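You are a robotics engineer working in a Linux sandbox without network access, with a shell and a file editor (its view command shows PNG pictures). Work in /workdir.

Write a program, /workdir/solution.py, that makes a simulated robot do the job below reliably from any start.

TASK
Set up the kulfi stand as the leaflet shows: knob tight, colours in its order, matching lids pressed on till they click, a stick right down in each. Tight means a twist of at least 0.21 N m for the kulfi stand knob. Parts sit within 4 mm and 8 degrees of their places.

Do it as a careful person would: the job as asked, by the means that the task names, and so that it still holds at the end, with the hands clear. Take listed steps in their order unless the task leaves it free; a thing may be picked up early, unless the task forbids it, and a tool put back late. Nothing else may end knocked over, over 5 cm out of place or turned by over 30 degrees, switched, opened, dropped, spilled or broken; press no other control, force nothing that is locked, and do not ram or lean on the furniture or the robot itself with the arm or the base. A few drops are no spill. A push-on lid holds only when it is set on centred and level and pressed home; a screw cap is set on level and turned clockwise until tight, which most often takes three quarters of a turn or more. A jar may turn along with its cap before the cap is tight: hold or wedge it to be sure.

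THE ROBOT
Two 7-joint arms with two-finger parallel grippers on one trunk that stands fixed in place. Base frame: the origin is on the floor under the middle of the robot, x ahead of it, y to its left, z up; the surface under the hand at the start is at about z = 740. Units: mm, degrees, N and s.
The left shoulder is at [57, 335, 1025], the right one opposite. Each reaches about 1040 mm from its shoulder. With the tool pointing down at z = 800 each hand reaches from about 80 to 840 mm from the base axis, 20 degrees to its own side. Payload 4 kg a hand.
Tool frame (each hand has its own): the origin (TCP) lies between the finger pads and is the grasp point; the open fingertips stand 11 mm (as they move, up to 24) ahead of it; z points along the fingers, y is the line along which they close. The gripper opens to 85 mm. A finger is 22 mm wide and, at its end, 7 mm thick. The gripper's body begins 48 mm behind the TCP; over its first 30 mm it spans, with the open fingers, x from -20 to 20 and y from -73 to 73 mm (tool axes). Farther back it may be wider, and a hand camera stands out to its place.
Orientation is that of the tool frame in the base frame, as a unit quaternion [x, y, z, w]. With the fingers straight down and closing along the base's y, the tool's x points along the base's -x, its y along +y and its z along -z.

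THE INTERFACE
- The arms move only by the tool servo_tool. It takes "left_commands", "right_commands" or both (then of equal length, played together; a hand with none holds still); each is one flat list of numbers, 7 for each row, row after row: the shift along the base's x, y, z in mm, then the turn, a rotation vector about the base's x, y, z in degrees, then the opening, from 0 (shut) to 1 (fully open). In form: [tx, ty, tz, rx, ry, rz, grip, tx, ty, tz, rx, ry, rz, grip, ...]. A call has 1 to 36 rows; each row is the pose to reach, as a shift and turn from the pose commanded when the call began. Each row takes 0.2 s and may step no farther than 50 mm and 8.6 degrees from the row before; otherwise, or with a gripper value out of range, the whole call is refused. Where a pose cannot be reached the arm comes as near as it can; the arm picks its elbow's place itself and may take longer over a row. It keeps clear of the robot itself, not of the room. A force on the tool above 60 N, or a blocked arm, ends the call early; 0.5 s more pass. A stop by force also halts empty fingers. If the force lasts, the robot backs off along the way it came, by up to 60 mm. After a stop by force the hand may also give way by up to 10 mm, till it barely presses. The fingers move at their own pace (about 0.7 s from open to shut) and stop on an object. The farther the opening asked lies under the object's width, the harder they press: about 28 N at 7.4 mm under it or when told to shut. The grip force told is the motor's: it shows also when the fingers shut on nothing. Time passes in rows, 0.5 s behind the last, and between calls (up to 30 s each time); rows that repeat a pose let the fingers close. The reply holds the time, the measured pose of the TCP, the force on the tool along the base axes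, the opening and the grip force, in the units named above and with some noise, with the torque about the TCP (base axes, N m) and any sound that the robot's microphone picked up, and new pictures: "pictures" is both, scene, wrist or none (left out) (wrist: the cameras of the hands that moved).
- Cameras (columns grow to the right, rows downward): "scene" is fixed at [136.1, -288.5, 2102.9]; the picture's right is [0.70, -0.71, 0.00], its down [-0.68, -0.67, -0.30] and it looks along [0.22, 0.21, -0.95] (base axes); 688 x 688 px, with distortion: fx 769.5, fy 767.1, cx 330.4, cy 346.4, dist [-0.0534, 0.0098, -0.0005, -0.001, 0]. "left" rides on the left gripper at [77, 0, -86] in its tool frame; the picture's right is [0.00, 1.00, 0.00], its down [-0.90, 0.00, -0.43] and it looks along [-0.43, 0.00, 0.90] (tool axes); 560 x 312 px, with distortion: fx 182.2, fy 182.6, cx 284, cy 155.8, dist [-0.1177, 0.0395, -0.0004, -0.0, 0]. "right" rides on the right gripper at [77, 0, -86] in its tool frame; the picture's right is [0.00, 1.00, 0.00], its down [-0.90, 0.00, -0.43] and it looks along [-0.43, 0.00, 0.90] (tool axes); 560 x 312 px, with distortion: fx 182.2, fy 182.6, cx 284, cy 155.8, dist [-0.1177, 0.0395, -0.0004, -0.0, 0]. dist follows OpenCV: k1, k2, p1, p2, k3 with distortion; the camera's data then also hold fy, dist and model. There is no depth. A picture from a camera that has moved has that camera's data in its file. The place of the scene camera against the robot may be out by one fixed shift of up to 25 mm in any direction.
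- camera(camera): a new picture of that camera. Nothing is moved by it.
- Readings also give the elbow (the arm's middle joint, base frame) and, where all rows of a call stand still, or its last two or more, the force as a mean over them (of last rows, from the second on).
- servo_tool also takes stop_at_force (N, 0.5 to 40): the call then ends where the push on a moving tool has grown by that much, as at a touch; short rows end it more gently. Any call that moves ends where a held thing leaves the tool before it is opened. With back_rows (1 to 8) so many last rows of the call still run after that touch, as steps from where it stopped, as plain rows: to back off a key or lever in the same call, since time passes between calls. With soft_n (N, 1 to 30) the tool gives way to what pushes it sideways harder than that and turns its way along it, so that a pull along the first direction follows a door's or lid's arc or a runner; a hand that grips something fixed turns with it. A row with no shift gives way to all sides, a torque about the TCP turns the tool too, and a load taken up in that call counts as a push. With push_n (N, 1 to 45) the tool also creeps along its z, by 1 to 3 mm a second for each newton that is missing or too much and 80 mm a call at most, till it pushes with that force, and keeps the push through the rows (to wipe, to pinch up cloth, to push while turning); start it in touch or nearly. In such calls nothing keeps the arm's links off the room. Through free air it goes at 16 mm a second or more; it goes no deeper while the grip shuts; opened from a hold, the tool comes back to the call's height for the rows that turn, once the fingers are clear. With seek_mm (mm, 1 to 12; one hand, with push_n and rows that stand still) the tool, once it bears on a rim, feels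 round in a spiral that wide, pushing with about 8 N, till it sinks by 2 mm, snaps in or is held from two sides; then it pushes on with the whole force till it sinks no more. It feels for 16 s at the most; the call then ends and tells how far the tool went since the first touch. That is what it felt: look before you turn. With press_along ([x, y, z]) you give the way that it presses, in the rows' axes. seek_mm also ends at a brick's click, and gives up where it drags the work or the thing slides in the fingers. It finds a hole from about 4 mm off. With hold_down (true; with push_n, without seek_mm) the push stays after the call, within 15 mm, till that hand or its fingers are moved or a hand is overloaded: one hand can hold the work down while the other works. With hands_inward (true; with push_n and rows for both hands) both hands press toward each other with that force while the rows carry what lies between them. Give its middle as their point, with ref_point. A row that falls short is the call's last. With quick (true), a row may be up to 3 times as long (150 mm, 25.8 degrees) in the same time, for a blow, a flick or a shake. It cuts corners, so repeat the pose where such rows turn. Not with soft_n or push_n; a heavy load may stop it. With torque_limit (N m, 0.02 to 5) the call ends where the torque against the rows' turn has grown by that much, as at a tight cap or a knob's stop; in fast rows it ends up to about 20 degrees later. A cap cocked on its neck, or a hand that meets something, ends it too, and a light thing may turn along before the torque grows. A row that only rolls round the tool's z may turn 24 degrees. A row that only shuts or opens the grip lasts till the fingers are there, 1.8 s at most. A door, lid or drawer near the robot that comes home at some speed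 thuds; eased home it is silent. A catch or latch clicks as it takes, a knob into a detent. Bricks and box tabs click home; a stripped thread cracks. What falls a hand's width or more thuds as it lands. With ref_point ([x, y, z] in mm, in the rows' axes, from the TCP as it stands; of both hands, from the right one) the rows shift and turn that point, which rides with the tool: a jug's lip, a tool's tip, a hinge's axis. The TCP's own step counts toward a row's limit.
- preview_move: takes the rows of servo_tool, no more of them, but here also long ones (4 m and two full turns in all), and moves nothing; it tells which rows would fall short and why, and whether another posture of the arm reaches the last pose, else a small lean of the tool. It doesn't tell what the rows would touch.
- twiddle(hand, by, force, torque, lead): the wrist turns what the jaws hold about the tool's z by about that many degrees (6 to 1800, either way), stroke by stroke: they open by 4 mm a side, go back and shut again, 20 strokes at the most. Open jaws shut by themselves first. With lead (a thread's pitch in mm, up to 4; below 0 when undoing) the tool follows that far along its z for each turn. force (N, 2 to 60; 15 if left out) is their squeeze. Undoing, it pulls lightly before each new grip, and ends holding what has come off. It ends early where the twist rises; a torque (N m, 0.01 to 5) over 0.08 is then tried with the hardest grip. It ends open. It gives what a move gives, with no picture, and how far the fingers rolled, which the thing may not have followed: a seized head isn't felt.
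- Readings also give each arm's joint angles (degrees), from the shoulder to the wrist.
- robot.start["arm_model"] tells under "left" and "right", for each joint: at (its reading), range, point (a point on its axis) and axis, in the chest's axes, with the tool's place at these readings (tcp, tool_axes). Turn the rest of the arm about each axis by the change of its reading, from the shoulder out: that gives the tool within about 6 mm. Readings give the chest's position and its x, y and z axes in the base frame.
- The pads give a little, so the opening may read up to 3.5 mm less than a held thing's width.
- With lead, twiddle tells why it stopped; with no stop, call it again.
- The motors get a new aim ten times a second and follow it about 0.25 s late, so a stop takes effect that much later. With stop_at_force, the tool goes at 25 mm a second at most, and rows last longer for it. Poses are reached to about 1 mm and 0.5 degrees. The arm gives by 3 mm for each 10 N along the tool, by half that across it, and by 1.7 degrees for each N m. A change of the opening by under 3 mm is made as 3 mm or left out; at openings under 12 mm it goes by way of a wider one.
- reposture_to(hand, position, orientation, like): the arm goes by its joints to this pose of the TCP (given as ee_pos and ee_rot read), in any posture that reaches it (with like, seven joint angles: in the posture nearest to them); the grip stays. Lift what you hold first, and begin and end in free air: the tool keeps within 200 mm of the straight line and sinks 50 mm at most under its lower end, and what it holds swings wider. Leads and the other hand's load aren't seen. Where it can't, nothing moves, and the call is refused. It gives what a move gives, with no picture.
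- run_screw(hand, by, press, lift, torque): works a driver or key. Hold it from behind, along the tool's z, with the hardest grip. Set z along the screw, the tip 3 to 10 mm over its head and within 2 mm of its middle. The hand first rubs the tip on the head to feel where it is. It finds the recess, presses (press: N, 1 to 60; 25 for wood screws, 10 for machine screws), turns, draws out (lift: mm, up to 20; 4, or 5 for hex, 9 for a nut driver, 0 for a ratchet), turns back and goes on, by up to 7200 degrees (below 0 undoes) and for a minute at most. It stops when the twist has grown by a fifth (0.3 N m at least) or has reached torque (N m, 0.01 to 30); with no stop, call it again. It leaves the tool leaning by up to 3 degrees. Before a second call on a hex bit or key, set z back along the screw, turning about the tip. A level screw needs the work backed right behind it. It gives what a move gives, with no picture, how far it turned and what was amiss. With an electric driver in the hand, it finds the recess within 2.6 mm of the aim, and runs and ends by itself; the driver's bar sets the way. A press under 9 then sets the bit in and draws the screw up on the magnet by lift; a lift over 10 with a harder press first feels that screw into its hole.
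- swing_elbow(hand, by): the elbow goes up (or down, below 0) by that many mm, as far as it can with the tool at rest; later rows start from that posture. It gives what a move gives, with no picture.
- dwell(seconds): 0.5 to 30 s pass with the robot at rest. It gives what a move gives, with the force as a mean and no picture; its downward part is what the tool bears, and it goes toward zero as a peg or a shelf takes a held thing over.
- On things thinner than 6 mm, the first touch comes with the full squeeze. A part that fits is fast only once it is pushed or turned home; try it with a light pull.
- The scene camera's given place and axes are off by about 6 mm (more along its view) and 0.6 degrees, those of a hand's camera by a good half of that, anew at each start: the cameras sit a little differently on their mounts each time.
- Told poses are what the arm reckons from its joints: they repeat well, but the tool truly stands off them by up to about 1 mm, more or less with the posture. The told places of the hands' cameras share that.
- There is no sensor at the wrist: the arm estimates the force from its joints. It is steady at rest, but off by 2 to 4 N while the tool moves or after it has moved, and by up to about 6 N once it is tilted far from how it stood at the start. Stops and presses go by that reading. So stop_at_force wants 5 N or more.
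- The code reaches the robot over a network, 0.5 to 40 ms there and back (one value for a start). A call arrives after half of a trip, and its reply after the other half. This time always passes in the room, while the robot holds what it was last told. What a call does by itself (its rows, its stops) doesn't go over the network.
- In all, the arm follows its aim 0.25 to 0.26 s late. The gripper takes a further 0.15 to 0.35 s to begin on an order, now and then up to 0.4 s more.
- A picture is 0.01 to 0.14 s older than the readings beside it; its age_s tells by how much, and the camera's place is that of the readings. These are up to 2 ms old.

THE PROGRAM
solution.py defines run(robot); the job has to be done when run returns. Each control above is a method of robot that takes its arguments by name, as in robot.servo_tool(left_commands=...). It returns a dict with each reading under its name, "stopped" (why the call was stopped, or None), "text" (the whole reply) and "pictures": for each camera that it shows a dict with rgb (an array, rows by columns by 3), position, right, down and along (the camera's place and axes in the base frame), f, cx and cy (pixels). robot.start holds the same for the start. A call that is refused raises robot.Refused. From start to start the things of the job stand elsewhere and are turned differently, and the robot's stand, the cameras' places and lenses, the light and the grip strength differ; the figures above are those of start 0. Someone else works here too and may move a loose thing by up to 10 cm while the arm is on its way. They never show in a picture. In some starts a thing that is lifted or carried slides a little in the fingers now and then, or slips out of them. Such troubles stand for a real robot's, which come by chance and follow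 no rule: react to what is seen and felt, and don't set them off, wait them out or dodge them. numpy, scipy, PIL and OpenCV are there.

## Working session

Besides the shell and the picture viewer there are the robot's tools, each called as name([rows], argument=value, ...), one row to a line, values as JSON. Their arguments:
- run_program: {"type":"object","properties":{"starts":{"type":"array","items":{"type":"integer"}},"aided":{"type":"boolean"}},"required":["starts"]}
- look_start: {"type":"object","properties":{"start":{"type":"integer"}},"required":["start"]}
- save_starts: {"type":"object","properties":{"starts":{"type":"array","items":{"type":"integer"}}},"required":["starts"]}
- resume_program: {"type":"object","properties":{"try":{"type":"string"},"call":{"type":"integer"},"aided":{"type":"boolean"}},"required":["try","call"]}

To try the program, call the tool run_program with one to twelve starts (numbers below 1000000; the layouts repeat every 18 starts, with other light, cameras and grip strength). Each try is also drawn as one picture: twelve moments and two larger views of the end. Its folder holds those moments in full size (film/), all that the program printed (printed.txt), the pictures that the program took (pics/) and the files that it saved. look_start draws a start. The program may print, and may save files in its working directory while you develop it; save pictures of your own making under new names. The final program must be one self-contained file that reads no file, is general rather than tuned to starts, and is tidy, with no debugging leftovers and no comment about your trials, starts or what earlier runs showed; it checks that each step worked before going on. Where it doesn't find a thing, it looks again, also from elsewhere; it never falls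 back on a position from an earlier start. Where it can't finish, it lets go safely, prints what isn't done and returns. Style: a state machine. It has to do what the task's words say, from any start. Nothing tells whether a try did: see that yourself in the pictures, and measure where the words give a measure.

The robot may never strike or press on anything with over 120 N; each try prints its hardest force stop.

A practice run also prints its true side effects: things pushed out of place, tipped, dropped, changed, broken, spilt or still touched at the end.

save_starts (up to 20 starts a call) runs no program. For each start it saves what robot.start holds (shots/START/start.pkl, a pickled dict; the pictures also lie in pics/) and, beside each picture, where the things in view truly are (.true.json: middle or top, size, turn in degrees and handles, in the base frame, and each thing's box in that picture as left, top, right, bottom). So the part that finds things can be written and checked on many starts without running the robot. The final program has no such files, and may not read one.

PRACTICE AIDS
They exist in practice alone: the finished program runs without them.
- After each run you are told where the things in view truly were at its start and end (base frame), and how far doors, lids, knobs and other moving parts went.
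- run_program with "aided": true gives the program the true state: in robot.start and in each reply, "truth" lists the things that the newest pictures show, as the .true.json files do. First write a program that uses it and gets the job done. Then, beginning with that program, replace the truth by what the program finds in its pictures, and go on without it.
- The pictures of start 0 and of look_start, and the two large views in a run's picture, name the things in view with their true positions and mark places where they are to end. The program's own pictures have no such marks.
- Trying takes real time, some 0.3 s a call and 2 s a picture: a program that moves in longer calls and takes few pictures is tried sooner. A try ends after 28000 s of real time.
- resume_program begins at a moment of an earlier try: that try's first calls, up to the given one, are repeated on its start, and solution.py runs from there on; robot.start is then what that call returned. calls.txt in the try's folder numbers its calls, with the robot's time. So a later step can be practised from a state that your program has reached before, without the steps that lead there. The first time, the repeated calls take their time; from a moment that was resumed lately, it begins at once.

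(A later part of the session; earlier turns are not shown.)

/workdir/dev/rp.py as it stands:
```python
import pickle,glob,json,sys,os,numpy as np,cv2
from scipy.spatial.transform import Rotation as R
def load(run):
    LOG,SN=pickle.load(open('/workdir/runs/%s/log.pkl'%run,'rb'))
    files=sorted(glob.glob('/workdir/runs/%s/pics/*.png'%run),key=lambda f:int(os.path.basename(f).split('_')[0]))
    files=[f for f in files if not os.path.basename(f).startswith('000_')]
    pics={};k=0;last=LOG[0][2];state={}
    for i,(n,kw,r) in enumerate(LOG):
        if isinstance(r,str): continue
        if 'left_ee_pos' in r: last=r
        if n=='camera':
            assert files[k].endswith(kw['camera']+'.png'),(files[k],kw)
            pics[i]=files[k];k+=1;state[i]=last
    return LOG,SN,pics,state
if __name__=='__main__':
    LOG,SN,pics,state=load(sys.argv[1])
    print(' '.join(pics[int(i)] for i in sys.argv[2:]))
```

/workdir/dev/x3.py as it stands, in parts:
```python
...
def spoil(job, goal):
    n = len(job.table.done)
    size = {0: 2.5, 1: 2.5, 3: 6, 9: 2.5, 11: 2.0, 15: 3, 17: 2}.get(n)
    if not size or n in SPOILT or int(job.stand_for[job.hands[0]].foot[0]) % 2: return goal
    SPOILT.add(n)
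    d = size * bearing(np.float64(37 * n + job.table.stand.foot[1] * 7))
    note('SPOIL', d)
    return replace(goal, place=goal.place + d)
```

run_program(starts=[41,42,43,44], aided=true)

```text
start 41: the program ran to its end; ended at 1503 s after 946 calls; force stops 0; side effects: none; picture: runs/023_start41/film.png
truly, at the start (base frame, mm): kulfi stand middle [446.0, 80.0, 780.0], turned -91.0 degrees; holed kulfi plate middle [568.0, 344.0, 748.0], turned 172.0 degrees; filled kulfi mould middle [321.0, 328.0, 782.0], turned 3.0 degrees; kulfi stick middle [599.0, -1.0, 813.0], turned -81.0 degrees; filled kulfi mould middle [398.0, 469.0, 782.0], turned 118.0 degrees; kulfi stick middle [607.0, -41.0, 813.0], turned -81.0 degrees; filled kulfi mould middle [389.0, 353.0, 782.0], turned 88.0 degrees; kulfi stick middle [611.0, -80.0, 813.0], turned -81.0 degrees; filled kulfi mould middle [246.0, 326.0, 782.0], turned -90.0 degrees; kulfi stick middle [619.0, -120.0, 813.0], turned -81.0 degrees; filled kulfi mould middle [380.0, 241.0, 782.0], turned -56.0 degrees; kulfi stick middle [625.0, -159.0, 813.0], turned -81.0 degrees; filled kulfi mould middle [273.0, 188.0, 782.0], turned -136.0 degrees; kulfi stick middle [630.0, -199.0, 813.0], turned -81.0 degrees; kulfi stand knob middle [264.0, 117.0, 753.0], turned 157.0 degrees; kulfi mould lid middle [301.0, -275.0, 749.0], turned 122.0 degrees
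truly, at the end (base frame, mm): kulfi stand middle [446.0, 79.0, 780.0], turned -91.0 degrees; holed kulfi plate middle [446.0, 79.0, 800.0], turned -94.0 degrees; filled kulfi mould middle [321.0, 328.0, 782.0], turned 3.0 degrees; kulfi stick middle [599.0, -1.0, 813.0], turned -81.0 degrees; filled kulfi mould middle [398.0, 469.0, 782.0], turned 118.0 degrees; kulfi stick middle [607.0, -41.0, 813.0], turned -81.0 degrees; filled kulfi mould middle [389.0, 353.0, 782.0], turned 88.0 degrees; kulfi stick middle [611.0, -80.0, 813.0], turned -81.0 degrees; filled kulfi mould middle [250.0, 324.0, 782.0], turned -90.0 degrees; kulfi stick middle [619.0, -120.0, 813.0], turned -81.0 degrees; filled kulfi mould middle [380.0, 241.0, 782.0], turned -56.0 degrees; kulfi stick middle [625.0, -159.0, 813.0], turned -81.0 degrees; filled kulfi mould middle [273.0, 188.0, 782.0], turned -136.0 degrees; kulfi stick middle [630.0, -199.0, 813.0], turned -81.0 degrees; kulfi stand knob middle [497.0, 111.0, 763.0], turned 160.0 degrees; kulfi mould lid middle [301.0, -275.0, 749.0], turned 122.0 degrees
100 FETCH: injected drop
196 a knob is not in sight
264 HUNT: the hand was stopped on its way
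472 FETCH: injected drop
576 a knob is not in sight
668 a knob is not in sight
888 a knob is not in sight
1022 FETCH: the knob could not be taken
1208 FETCH: injected drop
1306 a knob is not in sight
1335 FETCH: injected drop
1465 a knob is not in sight
1500 FETCH: injected drop
", line 1011, in unfold
    self.reply = self.robot.reposture_to(hand=self.name, position=self.rest.place.tolist(),
                 ~~~~~~~~~~~~~~~~~~~~~~~^^^^^^^^^^^^^^^^^^^^^^^^^^^^^^^^^^^^^^^^^^^^^^^^^^^
                                         orientation=self.rest.turn.as_quat().tolist(),
                                         ^^^^^^^^^^^^^^^^^^^^^^^^^^^^^^^^^^^^^^^^^^^^^^
                                         like=[-30 * self.side, 20, 0, 95, 0, 70, 0])
                                         ^^^^^^^^^^^^^^^^^^^^^^^^^^^^^^^^^^^^^^^^^^^^
  File "solution.py", line 1982, in call
    if CLOCK[0] > CAP[0]: raise TimeoutError
                          ^^^^^^^^^^^^^^^^^^
TimeoutError

start 42: the program ran to its end; ended at 1504 s after 924 calls; force stops 0; side effects: none; picture: runs/023_start42/film.png
truly, at the start (base frame, mm): kulfi stand middle [563.0, -74.0, 780.0], turned -94.0 degrees; holed kulfi plate middle [613.0, 226.0, 748.0], turned -136.0 degrees; filled kulfi mould middle [355.0, -76.0, 782.0], turned -96.0 degrees; kulfi stick middle [675.0, -219.0, 813.0], turned -74.0 degrees; filled kulfi mould middle [398.0, 149.0, 782.0], turned 69.0 degrees; kulfi stick middle [688.0, -258.0, 813.0], turned -74.0 degrees; filled kulfi mould middle [378.0, 235.0, 782.0], turned -11.0 degrees; kulfi stick middle [697.0, -296.0, 813.0], turned -74.0 degrees; filled kulfi mould middle [444.0, 217.0, 782.0], turned -90.0 degrees; kulfi stick middle [710.0, -335.0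, 813.0], turned -74.0 degrees; filled kulfi mould middle [415.0, 51.0, 782.0], turned -109.0 degrees; kulfi stick middle [720.0, -374.0, 813.0], turned -74.0 degrees; filled kulfi mould middle [569.0, 59.0, 782.0], turned -89.0 degrees; kulfi stick middle [729.0, -412.0, 813.0], turned -74.0 degrees; kulfi stand knob middle [421.0, -93.0, 753.0], turned -143.0 degrees; kulfi mould lid middle [398.0, -400.0, 749.0], turned 105.0 degrees
truly, at the end (base frame, mm): kulfi stand middle [563.0, -75.0, 780.0], turned -94.0 degrees; holed kulfi plate middle [563.0, -75.0, 800.0], turned -94.0 degrees; filled kulfi mould middle [355.0, -76.0, 782.0], turned -96.0 degrees; kulfi stick middle [676.0, -219.0, 813.0], turned -74.0 degrees; filled kulfi mould middle [400.0, 149.0, 782.0], turned 71.0 degrees; kulfi stick middle [688.0, -258.0, 813.0], turned -74.0 degrees; filled kulfi mould middle [378.0, 235.0, 782.0], turned -11.0 degrees; kulfi stick middle [697.0, -296.0, 813.0], turned -74.0 degrees; filled kulfi mould middle [444.0, 217.0, 782.0], turned -90.0 degrees; kulfi stick middle [710.0, -335.0, 813.0], turned -74.0 degrees; filled kulfi mould middle [415.0, 51.0, 782.0], turned -109.0 degrees; kulfi stick middle [720.0, -374.0, 813.0], turned -74.0 degrees; filled kulfi mould middle [569.0, 59.0, 782.0], turned -89.0 degrees; kulfi stick middle [729.0, -412.0, 813.0], turned -74.0 degrees; kulfi stand knob middle [586.0, -459.0, 755.0], turned 174.0 degrees; kulfi mould lid middle [398.0, -400.0, 749.0], turned 105.0 degrees
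103 FETCH: injected drop
363 FETCH: injected drop
456 a knob is not in sight
576 FETCH: the knob could not be taken
691 a knob is not in sight
786 a knob is not in sight
970 FETCH: the knob could not be taken
1376 FETCH: injected drop
wn(thing)
                                                                     ~~~~~~~~~~~~~~~^^^^^^^
  File "solution.py", line 1533, in track_down
    found = self.table.make_out(thing, self.look_closely(place), place)
                                       ~~~~~~~~~~~~~~~~~^^^^^^^
  File "solution.py", line 1524, in look_closely
    views.append(hand.view())
                 ~~~~~~~~~^^
  File "solution.py", line 985, in view
    picture = self.robot.camera(camera=self.name)['pictures'][self.name]
              ~~~~~~~~~~~~~~~~~^^^^^^^^^^^^^^^^^^
  File "solution.py", line 1982, in call
    if CLOCK[0] > CAP[0]: raise TimeoutError
                          ^^^^^^^^^^^^^^^^^^
TimeoutError

start 43: the program ran to its end; ended at 1502 s after 962 calls; force stops 0; side effects: none; picture: runs/023_start43/film.png
truly, at the start (base frame, mm): kulfi stand middle [625.0, 29.0, 780.0], turned -91.0 degrees; holed kulfi plate middle [698.0, 335.0, 748.0], turned 84.0 degrees; filled kulfi mould middle [408.0, 106.0, 782.0], turned 22.0 degrees; kulfi stick middle [697.0, -132.0, 813.0], turned -61.0 degrees; filled kulfi mould middle [563.0, 414.0, 782.0], turned -180.0 degrees; kulfi stick middle [718.0, -167.0, 813.0], turned -61.0 degrees; filled kulfi mould middle [431.0, 184.0, 782.0], turned -113.0 degrees; kulfi stick middle [736.0, -202.0, 813.0], turned -61.0 degrees; filled kulfi mould middle [431.0, 341.0, 782.0], turned 163.0 degrees; kulfi stick middle [757.0, -237.0, 813.0], turned -61.0 degrees; filled kulfi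 mould middle [439.0, 269.0, 782.0], turned 39.0 degrees; kulfi stick middle [776.0, -271.0, 813.0], turned -61.0 degrees; filled kulfi mould middle [573.0, 170.0, 782.0], turned -83.0 degrees; kulfi stick middle [794.0, -307.0, 813.0], turned -61.0 degrees; kulfi stand knob middle [420.0, -4.0, 753.0], turned 107.0 degrees; kulfi mould lid middle [485.0, -274.0, 749.0], turned -58.0 degrees
truly, at the end (base frame, mm): kulfi stand middle [625.0, 29.0, 780.0], turned -91.0 degrees; holed kulfi plate middle [624.0, 29.0, 800.0], turned 149.0 degrees; filled kulfi mould middle [408.0, 106.0, 782.0], turned 22.0 degrees; kulfi stick middle [697.0, -132.0, 813.0], turned -61.0 degrees; filled kulfi mould middle [563.0, 414.0, 782.0], turned -180.0 degrees; kulfi stick middle [718.0, -167.0, 813.0], turned -61.0 degrees; filled kulfi mould middle [431.0, 184.0, 782.0], turned -113.0 degrees; kulfi stick middle [736.0, -202.0, 813.0], turned -61.0 degrees; filled kulfi mould middle [431.0, 341.0, 782.0], turned 163.0 degrees; kulfi stick middle [757.0, -237.0, 813.0], turned -61.0 degrees; filled kulfi mould middle [439.0, 269.0, 782.0], turned 39.0 degrees; kulfi stick middle [776.0, -271.0, 813.0], turned -61.0 degrees; filled kulfi mould middle [573.0, 170.0, 782.0], turned -83.0 degrees; kulfi stick middle [794.0, -307.0, 813.0], turned -61.0 degrees; kulfi mould lid middle [485.0, -274.0, 749.0], turned -58.0 degrees; kulfi mould lid middle [458.0, -115.0, 749.0], turned -28.0 degrees
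100 FETCH: injected drop
181 a knob is not in sight
270 a knob is not in sight
481 FETCH: the knob could not be taken
633 FETCH: the knob could not be taken
746 FETCH: the knob could not be taken
816 FETCH: the knob could not be taken
906 FETCH: the plate slipped out of the fingers
979 FETCH: the knob could not be taken
1120 FETCH: the knob could not be taken
1249 FETCH: the knob could not be taken
1387 FETCH: the knob is not where it was
1469 a knob is not in sight
^^^^^^^^^^^^^^^^^^^^^^^^^^^^^^^^^^^^^^^^^^^^^^^^^^^^^^^^^^^^^^^^^^^^^
  File "solution.py", line 1392, in easiest
    if best.hand.can_reach(*self.route(best.pose, best.hand.opening), best.pose):
       ~~~~~~~~~~~~~~~~~~~^^^^^^^^^^^^^^^^^^^^^^^^^^^^^^^^^^^^^^^^^^^^^^^^^^^^^^
  File "solution.py", line 925, in can_reach
    return 'fall short' not in self.robot.preview_move(**{f'{self.name}_commands': np.ravel(rows[1:]).tolist()})['text']
                               ~~~~~~~~~~~~~~~~~~~~~~~^^^^^^^^^^^^^^^^^^^^^^^^^^^^^^^^^^^^^^^^^^^^^^^^^^^^^^^^^^
  File "solution.py", line 1982, in call
    if CLOCK[0] > CAP[0]: raise TimeoutError
                          ^^^^^^^^^^^^^^^^^^
TimeoutError

start 44: the program ran to its end; ended at 1502 s after 884 calls; force stops 0; side effects: none; picture: runs/023_start44/film.png
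truly, at the start (base frame, mm): kulfi stand middle [620.0, -20.0, 780.0], turned -90.0 degrees; holed kulfi plate middle [701.0, 201.0, 748.0], turned -100.0 degrees; filled kulfi mould middle [462.0, 66.0, 782.0], turned -111.0 degrees; kulfi stick middle [727.0, -224.0, 813.0], turned -100.0 degrees; filled kulfi mould middle [440.0, 377.0, 782.0], turned -133.0 degrees; kulfi stick middle [722.0, -264.0, 813.0], turned -100.0 degrees; filled kulfi mould middle [468.0, 263.0, 782.0], turned 5.0 degrees; kulfi stick middle [714.0, -303.0, 813.0], turned -100.0 degrees; filled kulfi mould middle [555.0, 401.0, 782.0], turned -20.0 degrees; kulfi stick middle [709.0, -343.0, 813.0], turned -100.0 degrees; filled kulfi mould middle [473.0, -18.0, 782.0], turned 103.0 degrees; kulfi stick middle [702.0, -382.0, 813.0], turned -100.0 degrees; filled kulfi mould middle [446.0, 187.0, 782.0], turned 82.0 degrees; kulfi stick middle [694.0, -421.0, 813.0], turned -100.0 degrees; kulfi stand knob middle [407.0, -31.0, 753.0], turned -86.0 degrees; kulfi mould lid middle [423.0, -366.0, 749.0], turned 15.0 degrees
truly, at the end (base frame, mm): kulfi stand middle [620.0, -20.0, 780.0], turned -90.0 degrees; holed kulfi plate middle [620.0, -20.0, 800.0], turned -90.0 degrees; filled kulfi mould middle [462.0, 66.0, 782.0], turned -111.0 degrees; kulfi stick middle [727.0, -224.0, 813.0], turned -100.0 degrees; filled kulfi mould middle [440.0, 377.0, 782.0], turned -133.0 degrees; kulfi stick middle [722.0, -264.0, 813.0], turned -100.0 degrees; filled kulfi mould middle [468.0, 263.0, 782.0], turned 5.0 degrees; kulfi stick middle [714.0, -303.0, 813.0], turned -100.0 degrees; filled kulfi mould middle [555.0, 401.0, 782.0], turned -20.0 degrees; kulfi stick middle [709.0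, -343.0, 813.0], turned -100.0 degrees; filled kulfi mould middle [473.0, -18.0, 782.0], turned 103.0 degrees; kulfi stick middle [702.0, -382.0, 813.0], turned -100.0 degrees; filled kulfi mould middle [446.0, 187.0, 782.0], turned 82.0 degrees; kulfi stick middle [694.0, -421.0, 813.0], turned -100.0 degrees; kulfi stand knob middle [617.0, -655.0, 753.0], turned 102.0 degrees; kulfi mould lid middle [423.0, -366.0, 749.0], turned 15.0 degrees
105 FETCH: injected drop
162 FETCH: injected drop
280 FETCH: the knob slipped out of the fingers
335 FETCH: injected drop
547 FETCH: injected drop
632 a knob is not in sight
655 FETCH: injected drop
750 a knob is not in sight
789 FETCH: injected drop
903 a knob is not in sight
1063 a knob is not in sight
1086 FETCH: injected drop
1202 a knob is not in sight
1222 FETCH: injected drop
1325 a knob is not in sight
1346 FETCH: injected drop
1483 a knob is not in sight
e 1806, in fetch
    if not self.grasp(thing, heading, lean):
           ~~~~~~~~~~^^^^^^^^^^^^^^^^^^^^^^
  File "solution.py", line 1573, in grasp
    hand.grip(0)
    ~~~~~~~~~^^^
  File "solution.py", line 976, in grip
    self.send([[0, 0, 0, 0, 0, 0, opening]])
    ~~~~~~~~~^^^^^^^^^^^^^^^^^^^^^^^^^^^^^^^
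  File "solution.py", line 932, in send
    self.reply = self.robot.servo_tool(**{f'{self.name}_commands': rows.ravel().tolist()}, **options)
                 ~~~~~~~~~~~~~~~~~~~~~^^^^^^^^^^^^^^^^^^^^^^^^^^^^^^^^^^^^^^^^^^^^^^^^^^^^^^^^^^^^^^^
  File "solution.py", line 1982, in call
    if CLOCK[0] > CAP[0]: raise TimeoutError
                          ^^^^^^^^^^^^^^^^^^
TimeoutError
```

```bash
cd /workdir/dev; for r in 41 42 43 44; do echo == $r; grep -E "INJECT drop|FOUND knob|plan (knob|plate)|aside knob|PRINT|STOP" ../runs/023_start$r/notes.txt | grep -v "injected drop" | sed 's/np.float64//g; s/Pose(place=array//; s/knob dark //; s/\.00//g; s/  */ /g; s/heading/h/; s/from.*holdlean/hl/' | cut -c1-150 | head -34; done
```

```text
== 41
 53.5 #27 plan plate light READY to None cost 1.52 left lean 0 h 0 hl 0
 83.2 #47 plan READY to None cost 6.96 left lean 0 h -60 hl 0
 98.7 #56 INJECT drop knob ([546.28, 340. , 892.07]), h=(-59.44703719340689), lean=53.52684553391312)
 196.0 #128 PRINT a knob is not in sight
 264.3 #174 PRINT HUNT: the hand was stopped on its way
 308.1 #198 FOUND ASTRAY match 0.57 middle [702.2 360.14 753. ] yaw -180 tilt 180 TRUE [702.0, 360.0, 753.0] tilt 180 d [0.2 0.1 0. ]
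 308.1 #199 plan ASTRAY to ASIDE cost 9.40 left lean 45 h 50 hl -135
 325.9 #205 aside knob ([553.76, 407.27, 767.44]), h=(-60.0), lean=(-45.0)) tilt -90
 377.8 #234 FOUND ASTRAY match 0.57 middle [548.99 420.84 755.7 ] yaw 116.07 tilt 90 TRUE [549.0, 421.0, 755.0] tilt 89 d [-0. -0.2 0.7]
 377.8 #235 plan ASTRAY to ASIDE cost -3.30 left lean 45 h -70 hl -45
 395.7 #241 aside knob ([492.66, 290.04, 769.09]), h=(-60.0), lean=(-45.0)) tilt 0
 453.5 #271 FOUND READY match 0.72 middle [488.55 301.72 753. ] yaw 0 tilt 0 TRUE [488.0, 302.0, 753.0] tilt 0 d [ 0.5 -0.3 0. ]
 453.5 #272 plan READY to None cost 1.20 left lean 0 h 0 hl 0
 470.7 #281 INJECT drop knob ([442.5, 18.5, 875. ]), h=(-39.581023687368635), lean=0)
 575.6 #353 PRINT a knob is not in sight
 668.5 #414 PRINT a knob is not in sight
 668.5 #415 plan plate light ASTRAY to ASIDE cost -7.58 left lean 0 h -30 hl 0
 749.9 #460 FOUND ASTRAY match 0.64 middle [442.32 22.99 760.49] yaw 0 tilt 0 TRUE [440.0, 22.0, 763.0] tilt 89 d [ 2.3 1. -2.5]
 749.9 #461 plan ASTRAY to ASIDE cost -7.71 left lean 0 h -50 hl 0
 774.7 #467 aside knob ([505.91, 459.81, 774.01]), h=(20.0), lean=(0.0)) tilt 0
 888.5 #540 PRINT a knob is not in sight
 892.7 #542 plan plate light READY to None cost 2.73 left lean 10 h -60 hl 10
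1004.1 #633 FOUND ASTRAY match 0.47 middle [154.55 314.5 755.7 ] yaw 1.79 tilt 90 TRUE [506.0, 458.0, 755.0] tilt 89 d [-351.5 -143.5 0.7]
1010.2 #636 plan ASTRAY to ASIDE cost 2.56 left lean -40 h -20 hl 50
1021.5 #641 PRINT FETCH: the knob could not be taken
1106.8 #715 FOUND ASTRAY match 0.53 middle [506.36 458.74 755.7 ] yaw 60.94 tilt 90 TRUE [506.0, 458.0, 755.0] tilt 89 d [0.4 0.7 0.7]
1106.8 #717 plan ASTRAY to ASIDE cost -2.14 left lean -25 h 60 hl 65
1128.4 #725 aside knob ([549.44, 406.11, 765.34]), h=(100.0), lean=(65.0)) tilt 0
1192.0 #755 FOUND READY match 0.57 middle [547.63 421.01 753. ] yaw 0 tilt 0 TRUE [547.0, 421.0, 753.0] tilt 0 d [0.6 0. 0. ]
1192.0 #756 plan READY to None cost 1.89 left lean 0 h 10 hl 0
1206.2 #765 INJECT drop knob ([488.55, 106.23, 875. ]), h=(-28.086350751555027), lean=0)
1306.2 #837 PRINT a knob is not in sight
1334.1 #850 INJECT drop lid ([ 407.09, -360. , 886.6 ]), h=(55.54744782074565), lean=72.44828982150058)
1465.2 #932 PRINT a knob is not in sight
== 42
 52.4 #27 plan plate light READY to None cost 1.68 left lean 5 h -10 hl 5
 85.9 #48 plan READY to None cost 1.54 right lean 0 h 20 hl 0
 101.3 #57 INJECT drop knob ([ 502.94, -460. , 891.36]), h=(-75.67638148576461), lean=41.76038224731182)
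 187.2 #115 FOUND ASTRAY match 0.50 middle [ 608.89 -250.22 753. ] yaw -180 tilt 180 TRUE [609.0, -250.0, 753.0] tilt 180 d [-0.1 -0.2 0. ]
 187.2 #116 plan ASTRAY to ASIDE cost 9.37 left lean -40 h -180 hl 140
 209.8 #122 aside knob ([645.47, 194.97, 766.29]), h=(-100.0), lean=(50.0)) tilt 90
 264.4 #152 FOUND ASTRAY match 0.64 middle [638.54 183.24 755.7 ] yaw -98.15 tilt 90 TRUE [639.0, 181.0, 755.0] tilt 89 d [-0.5 2.2 0.7]
 264.4 #153 plan ASTRAY to ASIDE cost -4.49 left lean 45 h 80 hl -45
 286.6 #160 aside knob ([565. , 289.46, 769.72]), h=(-80.0), lean=(-45.0)) tilt 0
 344.4 #191 FOUND READY match 0.60 middle [561.95 304.86 753. ] yaw 0 tilt 0 TRUE [562.0, 304.0, 753.0] tilt 0 d [-0. 0.9 0. ]
 344.4 #192 plan READY to None cost 4.78 left lean 0 h 0 hl 0
 361.9 #201 INJECT drop knob ([ 548.22, -141.94, 875. ]), h=(-44.31911091239348), lean=0)
 455.5 #262 PRINT a knob is not in sight
 554.2 #337 FOUND ASTRAY match 0.47 middle [396.29 169.34 753. ] yaw -180 tilt 180 TRUE [556.0, -132.0, 763.0] tilt 89 d [-159.7 301.3 -10. ]
 561.1 #339 plan ASTRAY to ASIDE cost 23.48 right lean 50 h 110 hl -130
 576.4 #346 PRINT FETCH: the knob could not be taken
 690.8 #428 PRINT a knob is not in sight
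 785.5 #494 PRINT a knob is not in sight
 792.7 #496 plan plate light ASTRAY to ASIDE cost -6.77 left lean 5 h -40 hl 5
 952.4 #595 FOUND ASTRAY match 0.48 middle [628.47 390.38 755.7 ] yaw -161.09 tilt 90 TRUE [556.0, -132.0, 763.0] tilt 89 d [ 72.5 522.4 -7.3]
 952.4 #596 plan ASTRAY to ASIDE cost 7.74 left lean 0 h 20 hl -90
 970.1 #602 PRINT FETCH: the knob could not be taken
1082.3 #679 FOUND ASTRAY match 0.64 middle [ 557.9 -130.71 758.5 ] yaw 0 tilt 0 TRUE [556.0, -132.0, 763.0] tilt 89 d [ 1.9 1.3 -4.5]
1082.3 #680 plan ASTRAY to ASIDE cost -7.70 right lean 5 h 30 hl 5
1105.0 #686 aside knob ([ 581.44, -459.51, 774.7 ]), h=(-20.0), lean=(5.0)) tilt 0
1243.6 #779 FOUND ASTRAY match 0.53 middle [ 580.68 -459.13 755.7 ] yaw -33.69 tilt 90 TRUE [581.0, -459.0, 755.0] tilt 89 d [-0.3 -0.1 0.7]
1251.0 #781 plan ASTRAY to ASIDE cost 0.92 right lean -20 h -30 hl 70
1263.3 #787 aside knob ([ 490. , -213.08, 763.67]), h=(120.0), lean=(69.99999999999997)) tilt 0
1326.3 #820 FOUND READY match 0.61 middle [ 481.31 -199.56 753. ] yaw 0 tilt 0 TRUE [481.0, -199.0, 753.0] tilt 0 d [ 0.3 -0.6 0. ]
1331.4 #822 plan plate light READY to None cost 4.10 left lean 15 h -50 hl 15
1359.8 #843 plan READY to None cost 1.55 right lean 0 h 20 hl 0
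1374.8 #852 INJECT drop knob ([ 582.94, -460. , 884.3 ]), h=(-73.37778761323182), lean=13.883041356163966)
1414.9 #876 FOUND ASTRAY match 0.62 middle [ 619.75 -473.6 753. ] yaw -180 tilt 180 TRUE [620.0, -473.0, 753.0] tilt 180 d [-0.3 -0.6 0. ]
1414.9 #877 plan ASTRAY to ASIDE cost 10.38 right lean 45 h -80 hl -135
== 43
 54.6 #27 plan plate light READY to None cost 1.72 left lean 5 h 0 hl 5
 84.1 #47 plan READY to None cost 2.34 left lean 0 h -40 hl 0
 99.0 #56 INJECT drop knob ([683.64, 340. , 865.65]), h=(60.49858000441046), lean=5.389074699903887)
 180.9 #112 PRINT a knob is not in sight
 270.2 #169 PRINT a knob is not in sight
 270.2 #170 plan plate light ASTRAY to ASIDE cost -7.53 right lean 10 h 30 hl 10
 465.3 #300 FOUND ASTRAY match 0.54 middle [ 762.68 -475.25 755.7 ] yaw 148.74 tilt 90 
 465.3 #301 plan ASTRAY to ASIDE cost 7.82 right lean 45 h -40 hl -45
 480.8 #307 PRINT FETCH: the knob could not be taken
 612.2 #391 FOUND ASTRAY match 0.54 middle [ 648.29 -436.04 755.7 ] yaw 129.08 tilt 90 
 612.2 #392 plan ASTRAY to ASIDE cost 3.71 right lean -10 h 120 hl 80
 632.7 #399 PRINT FETCH: the knob could not be taken
 724.1 #461 FOUND ASTRAY match 0.62 middle [ 753.09 -422.91 755.7 ] yaw -132.70 tilt 90 
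 724.1 #462 plan ASTRAY to ASIDE cost 3.46 right lean -20 h -130 hl 70
 745.5 #469 PRINT FETCH: the knob could not be taken
 797.0 #501 FOUND ASTRAY match 0.57 middle [ 696.33 -400.5 755.7 ] yaw -77.23 tilt 90 
 797.0 #502 plan ASTRAY to ASIDE cost 2.60 right lean -5 h -80 hl 85
 815.9 #508 PRINT FETCH: the knob could not be taken
 892.9 #561 FOUND READY match 0.57 middle [ 761. -481.88 753. ] yaw 0 tilt 0 
 892.9 #562 plan plate light READY to None cost 4.36 right lean 10 h 60 hl 10
 904.2 #570 STOP stopped in row 6 (right hand): the held thing left the tool; the commanded pose is now the measured one
 905.5 #571 PRINT FETCH: the plate slipped out of the fingers
 964.5 #604 FOUND ASTRAY match 0.59 middle [ 765.36 -479.57 755.7 ] yaw -172.77 tilt 90 
 964.5 #605 plan ASTRAY to ASIDE cost 8.57 right lean 45 h 20 hl -45
 979.4 #611 PRINT FETCH: the knob could not be taken
1102.2 #695 FOUND ASTRAY match 0.54 middle [ 764.74 -470.9 755.7 ] yaw 159.21 tilt 90 
1102.2 #696 plan ASTRAY to ASIDE cost 10.29 right lean 25 h -30 hl -65
1120.5 #703 PRINT FETCH: the knob could not be taken
1232.8 #783 FOUND ASTRAY match 0.50 middle [ 751.77 -415.45 755.7 ] yaw 156.15 tilt 90 
1232.8 #784 plan ASTRAY to ASIDE cost 8.50 right lean 45 h -30 hl -45
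1249.4 #790 PRINT FETCH: the knob could not be taken
1354.1 #871 FOUND READY match 0.55 middle [ 749.65 -415.78 753. ] yaw 0 tilt 0 
1354.1 #872 plan plate light READY to None cost 3.88 right lean 10 h -80 hl 10
1380.1 #892 plan READY to None cost 16.92 right lean 0 h -10 hl 0
== 44
 52.6 #27 plan plate light READY to None cost 1.67 left lean 10 h -10 hl 10
 86.6 #48 plan READY to None cost 3.89 right lean 0 h 40 hl 0
 103.3 #57 INJECT drop knob ([ 601.44, -380. , 891.96]), h=(-64.69591265745072), lean=18.467624210339753)
 143.5 #81 FOUND READY match 0.64 middle [ 644.36 -489.29 753. ] yaw 0 tilt 0 TRUE [644.0, -490.0, 753.0] tilt 0 d [0.4 0.7 0. ]
 143.5 #82 plan READY to None cost 4.47 right lean 0 h 0 hl 0
 160.5 #91 INJECT drop knob ([650.88, -39.53, 875. ]), h=(26.594754614948858), lean=0)
 203.1 #116 FOUND ASTRAY match 0.81 middle [647.62 -40.68 808.27] yaw 0 tilt 0 TRUE [648.0, -42.0, 809.0] tilt 0 d [-0.4 1.3 -0.7]
 203.1 #117 plan ASTRAY to ASIDE cost -7.47 right lean 10 h -20 hl 10
 220.1 #123 aside knob ([ 559.35, -460.64, 774.13]), h=(20.0), lean=(10.0)) tilt 0
 267.9 #151 FOUND READY match 0.66 middle [ 561.78 -459.59 753. ] yaw 0 tilt 0 TRUE [561.0, -460.0, 753.0] tilt 0 d [0.8 0.4 0. ]
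 267.9 #152 plan READY to None cost 4.36 right lean 0 h -10 hl 0
 278.5 #160 STOP stopped in row 5 (right hand): the held thing left the tool; the commanded pose is now the measured one
 279.8 #161 PRINT FETCH: the knob slipped out of the fingers
 318.6 #184 FOUND READY match 0.67 middle [ 559.84 -461.35 753. ] yaw 0 tilt 0 TRUE [559.0, -462.0, 753.0] tilt 0 d [0.8 0.7 0. ]
 318.6 #185 plan READY to None cost 4.32 right lean 0 h -10 hl 0
 333.6 #194 INJECT drop knob ([ 600.84, -380. , 863.09]), h=(55.29894086891123), lean=43.370950002369604)
 388.9 #229 FOUND ASTRAY match 0.62 middle [ 506.81 -505.64 753. ] yaw -180 tilt 180 TRUE [506.0, -505.0, 753.0] tilt 180 d [ 0.8 -0.6 0. ]
 388.9 #230 plan ASTRAY to ASIDE cost 10.53 right lean -45 h 40 hl 135
 405.7 #236 aside knob ([ 598.48, -366.02, 767.28]), h=(-80.0), lean=(45.0)) tilt 90
 461.8 #266 FOUND ASTRAY match 0.65 middle [ 603.09 -378.13 755.7 ] yaw -77.23 tilt 90 TRUE [602.0, -381.0, 755.0] tilt 89 d [1.1 2.9 0.7]
 461.8 #267 plan ASTRAY to ASIDE cost -1.62 right lean -25 h -70 hl 65
 479.8 #273 aside knob ([ 563.69, -445.62, 764.29]), h=(-100.0), lean=(65.0)) tilt 0
 531.3 #301 FOUND READY match 0.64 middle [ 564.56 -461.55 753. ] yaw 0 tilt 0 TRUE [564.0, -462.0, 753.0] tilt 0 d [0.6 0.4 0. ]
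 531.3 #302 plan READY to None cost 4.36 right lean 0 h -10 hl 0
 545.1 #311 INJECT drop knob ([ 601.13, -380. , 855.34]), h=(-64.69859707931816), lean=10.18729879496785)
 632.4 #367 PRINT a knob is not in sight
 653.7 #378 INJECT drop lid ([ 561.34, -460. , 859.46]), h=(46.061700660200906), lean=60.915050525174124)
 750.5 #444 PRINT a knob is not in sight
 787.5 #468 INJECT drop lid ([ 521.16, -180. , 868.21]), h=(-41.37748425129392), lean=61.06078472605932)
 902.8 #537 PRINT a knob is not in sight
1063.2 #627 PRINT a knob is not in sight
1084.8 #637 INJECT drop lid ([ 601.46, -160. , 862.81]), h=(77.94955087810787), lean=80.955355517362)
1201.5 #705 PRINT a knob is not in sight
1221.1 #715 INJECT drop lid ([ 601.14, -160. , 851.9 ]), h=(-42.04054701844255), lean=60.98052391312708)
```

```bash
cd /workdir/dev; (grep -E "guesses knob|made out|STOP|PRINT" ../runs/023_start41/notes.txt | sed -n '1,22p;/ 8[0-9][0-9]\./p'; echo; grep -E "guesses knob|made out" ../runs/023_start44/notes.txt | sed -n '/^ 5[5-9][0-9]\./p;/^ 6[0-9][0-9]\./p' | head -12) | sed 's/\.0,/,/g; s/\.0\]/]/g; s/  */ /g' | cut -c1-250; python rp.py 023_start43 250; ls ../runs/023_start44/pics | grep scene | head -20
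```

```text
 100.2 #57 PRINT FETCH: injected drop
 122.0 #71 guesses knob dark last [556. 325. 880.] [(0.42, [178, -289, 756]), (0.39, [176, -313, 756]), (0.35, [180, -30, 756]), (0.35, [178, 32, 756]), (0.79, [210, -559, 740]), (0.72, [210, -532, 740]), (0.55, [556, 325, 760])]
 122.0 #71 guesses knob dark last [556. 325. 880.] [(0.42, [178, -289, 756]), (0.39, [176, -313, 756]), (0.35, [180, -30, 756]), (0.35, [178, 32, 756]), (0.79, [210, -559, 740]), (0.72, [210, -532, 740]), (0.55, [556, 325, 760])]
 153.2 #93 made out 0.32 [186.12 84.05 755.22] [0. 0. 1.]
 153.2 #93 made out 0.31 [185.65 54.17 753. ] [0. 0. 1.]
 173.8 #107 made out 0.34 [184.22 -10.52 753. ] [0. 0. 1.]
 173.8 #107 made out 0.34 [184.24 -10.56 753. ] [0. 0. 1.]
 186.6 #118 made out 0.41 [ 206.02 -606.85 753. ] [0. 0. 1.]
 186.6 #118 made out 0.30 [ 204.78 -580.32 753. ] [0. 0. 1.]
 196.0 #128 made out 0.34 [ 206.33 -622.15 753. ] [0. 0. 1.]
 196.0 #128 made out 0.28 [ 198.04 -551.87 753.04] [-0. 0. 1.]
 196.0 #128 PRINT a knob is not in sight
 219.8 #142 guesses knob dark last [556. 325. 880.] [(0.35, [182, 81, 756]), (0.33, [180, -280, 756]), (0.32, [183, -20, 753]), (0.32, [171, 169, 758]), (0.69, [182, -595, 740]), (0.62, [209, -598, 740]), (0.55, [556, 325, 760])]
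 219.8 #142 guesses knob dark last [556. 325. 880.] [(0.35, [182, 81, 756]), (0.33, [180, -280, 756]), (0.32, [183, -20, 753]), (0.32, [171, 169, 758]), (0.69, [182, -595, 740]), (0.62, [209, -598, 740]), (0.55, [556, 325, 760])]
 250.3 #164 made out 0.32 [205.35 203.08 753. ] [0. 0. 1.]
 250.3 #164 made out 0.31 [204.18 144.58 753.02] [0. 0. 1.]
 261.2 #173 made out 0.32 [185.99 103.73 754.91] [0. 0. 1.]
 261.2 #173 made out 0.32 [186.19 92.1 755.27] [ 0. -0. 1.]
 264.3 #174 PRINT HUNT: the hand was stopped on its way
 289.7 #188 guesses knob dark last [556. 325. 880.] [(0.44, [177, -345, 756]), (0.4, [180, 68, 756]), (0.36, [178, 354, 756]), (0.22, [510, -85, 753]), (0.99, [701, 356, 740]), (0.71, [210, -564, 740]), (0.55, [556, 325, 760])]
 289.7 #188 guesses knob dark last [556. 325. 880.] [(0.44, [177, -345, 756]), (0.4, [180, 68, 756]), (0.36, [178, 354, 756]), (0.22, [510, -85, 753]), (0.99, [701, 356, 740]), (0.71, [210, -564, 740]), (0.55, [556, 325, 760])]
 308.1 #198 made out 0.57 [702.2 360.14 753.4 ] [ 0. 0. -1.]
 308.1 #198 made out 0.27 [732.23 305.63 758.17] [-0.92 0.4 0. ]
 359.8 #224 guesses knob dark last [547. 420. 755.] [(0.36, [180, 5, 756]), (0.35, [175, 340, 759]), (0.34, [179, 77, 759]), (0.12, [585, -89, 786]), (0.94, [549, 421, 740]), (0.78, [209, -561, 740]), (0.55, [547, 420, 760])]
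 377.8 #234 made out 0.57 [548.99 420.84 755.7 ] [-0.44 0.9 0. ]
 453.5 #271 made out 0.42 [404.32 236.8 840.02] [-0. 0. 1.]
 498.6 #296 guesses knob dark last [442. 19. 865.] [(0.41, [177, -292, 758]), (0.41, [178, 92, 759]), (0.38, [175, 341, 759]), (0.36, [179, 7, 756]), (0.83, [210, -561, 740]), (0.72, [204, -590, 740]), (0.55, [442, 19, 760])]
 603.5 #368 guesses knob dark last [442. 19. 865.] [(0.35, [179, 35, 756]), (0.34, [178, -280, 756]), (0.33, [179, -89, 756]), (0.31, [170, 170, 756]), (0.57, [181, -597, 740]), (0.57, [201, -588, 740]), (0.55, [442, 19, 760])]
 735.5 #451 guesses knob dark last [442. 19. 865.] [(0.81, [442, 22, 758]), (0.59, [573, 241, 758]), (0.58, [574, 348, 758]), (0.58, [483, 295, 758]), (0.76, [208, -561, 740]), (0.71, [210, -590, 740]), (0.55, [442, 19, 760])]
 807.2 #486 guesses knob dark last [507. 460. 753.] [(0.41, [178, -280, 756]), (0.36, [179, 21, 756]), (0.36, [179, 21, 756]), (0.36, [175, 92, 756]), (0.97, [506, 458, 740]), (0.76, [208, -564, 740]), (0.55, [507, 460, 760])]
 825.6 #496 made out 0.52 [574.97 357.81 753.02] [0. 0. 1.]
 825.6 #496 made out 0.47 [506.39 458.47 755.7 ] [0.5 0.87 0. ]
 841.1 #507 made out 0.44 [575.84 347.69 753. ] [0. 0. 1.]
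 841.1 #507 made out 0.44 [603.65 297.04 753. ] [0. 0. 1.]
 856.2 #517 made out 0.34 [185.54 103.24 756. ] [0. 0. 1.]
 856.2 #517 made out 0.34 [185.67 103.49 756. ] [0. 0. 1.]
 869.2 #527 made out 0.30 [182.62 110.63 756.26] [ 0.1 -0.99 0. ]
 869.2 #527 made out 0.29 [177.48 -1.1 753.49] [0. 0. 1.]
 888.5 #540 made out 0.30 [ 291.19 -632.78 755.73] [-0.18 0.98 0. ]
 888.5 #540 made out 0.29 [ 209.45 -619.53 753. ] [-0. 0. 1.]
 888.5 #540 PRINT a knob is not in sight
 960.5 #585 made out 0.32 [409.83 474.67 833.1 ] [ 0.78 -0.62 0. ]
1231.9 #780 guesses knob dark last [489. 106. 865.] [(0.38, [178, 85, 759]), (0.37, [173, -341, 756]), (0.36, [180, -30, 756]), (0.12, [598, -160, 784]), (0.76, [208, -551, 740]), (0.66, [204, -593, 740]), (0.55, [489, 106, 760])]
1384.6 #876 guesses knob dark last [489. 106. 865.] [(0.4, [176, -306, 756]), (0.38, [178, 85, 758]), (0.35, [184, 5, 759]), (0.12, [586, -88, 784]), (0.76, [210, -557, 740]), (0.72, [212, -526, 740]), (0.55, [489, 106, 760])]

 566.0 #325 guesses knob dark last [ 603. -382. 866.] [(0.16, [609, -174, 753]), (0.14, [685, -346, 784]), (0.13, [626, -165, 753]), (0.12, [704, -222, 779]), (0.35, [361, -251, 740]), (0.34, [362, -604, 740]), (0.55, [603, -382, 760])]
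 585.8 #335 made out 0.15 [ 690.2 -313.28 783.5 ] [ 0. 1. -0.]
 585.8 #335 made out 0.02 [ 680.77 -377.38 773.07] [ 0. 0. -1.]
 598.5 #345 made out 0.14 [ 699.95 -272.09 765.89] [-0. 0. -1.]
 598.5 #345 made out 0.12 [ 693.29 -308.78 769.71] [ 0. 0. -1.]
 611.6 #357 made out 0.31 [ 351.65 -150.82 758.7 ] [-0.05 -1. 0. ]
 611.6 #357 made out 0.22 [ 354.65 -298.29 753. ] [0. 0. 1.]
 632.4 #367 made out 0.32 [ 354.54 -621.78 753. ] [ 0. -0. 1.]
 632.4 #367 made out 0.30 [ 354.43 -555.72 755.92] [0. 0. 1.]
 693.8 #403 made out 0.86 [ 579.21 -409.63 747.42] [-0.05 -0.06 1. ]
 693.8 #403 made out 0.39 [ 583.33 -414.73 766.13] [-0.69 0.46 -0.56]
 693.8 #403 guesses knob dark last [ 603. -382. 866.] [(0.23, [359, 120, 753]), (0.19, [670, -400, 791]), (0.06, [703, -221, 783]), (0.06, [694, -310, 783]), (0.39, [360, -256, 740]), (0.34, [363, 497, 740]), (0.55, [603, -382, 760])]
/workdir/runs/023_start43/pics/287_left.png
000_scene.json
000_scene.png
005_scene.json
005_scene.png
079_scene.json
079_scene.png
118_scene.json
118_scene.png
159_scene.json
159_scene.png
195_scene.json
195_scene.png
231_scene.json
231_scene.png
280_scene.json
280_scene.png
319_scene.json
319_scene.png
354_scene.json
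354_scene.png
```

```bash
cd /workdir/dev; python - <<'EOF'
import pickle,cv2,numpy as np,glob
LOG,SN=pickle.load(open('/workdir/runs/023_start41/log.pkl','rb'))
print(LOG[174][0],LOG[174][2]['stopped'],LOG[174][2]['text'][:300])
o=[]
for run,k in (('023_start41',1),('023_start44',8)):
    fs=sorted(glob.glob('/workdir/runs/%s/pics/*scene.png'%run))[1:]
    a,b=cv2.imread(fs[0]).astype(np.float32),cv2.imread(fs[k]).astype(np.float32)
    d=np.clip(128+3*(cv2.GaussianBlur(b,(0,0),1)-cv2.GaussianBlur(a,(0,0),1)),0,255)
    o.append(np.hstack([b,d]).astype(np.uint8))
cv2.imwrite('/workdir/v/a.png',np.vstack(o))
EOF
```

```text
servo_tool None time: 264.3
left_ee_pos: [102.4, 162.5, 898.0]
left_ee_rot: [0.981, -0.042, 0.191, 0.009]
left_ft_force: [-0.5, -1.6, -0.2]
left_moment: [0.21, -0.11, 0.01]
left_gripper_width: 85.1
left_gripper_force: 0.1
left_joint angles: [77.4, 0.8, -36.9, 145.4, 30.3, 45.8, -133.0]
left_elbow: [67.1, 329.0, 144
```

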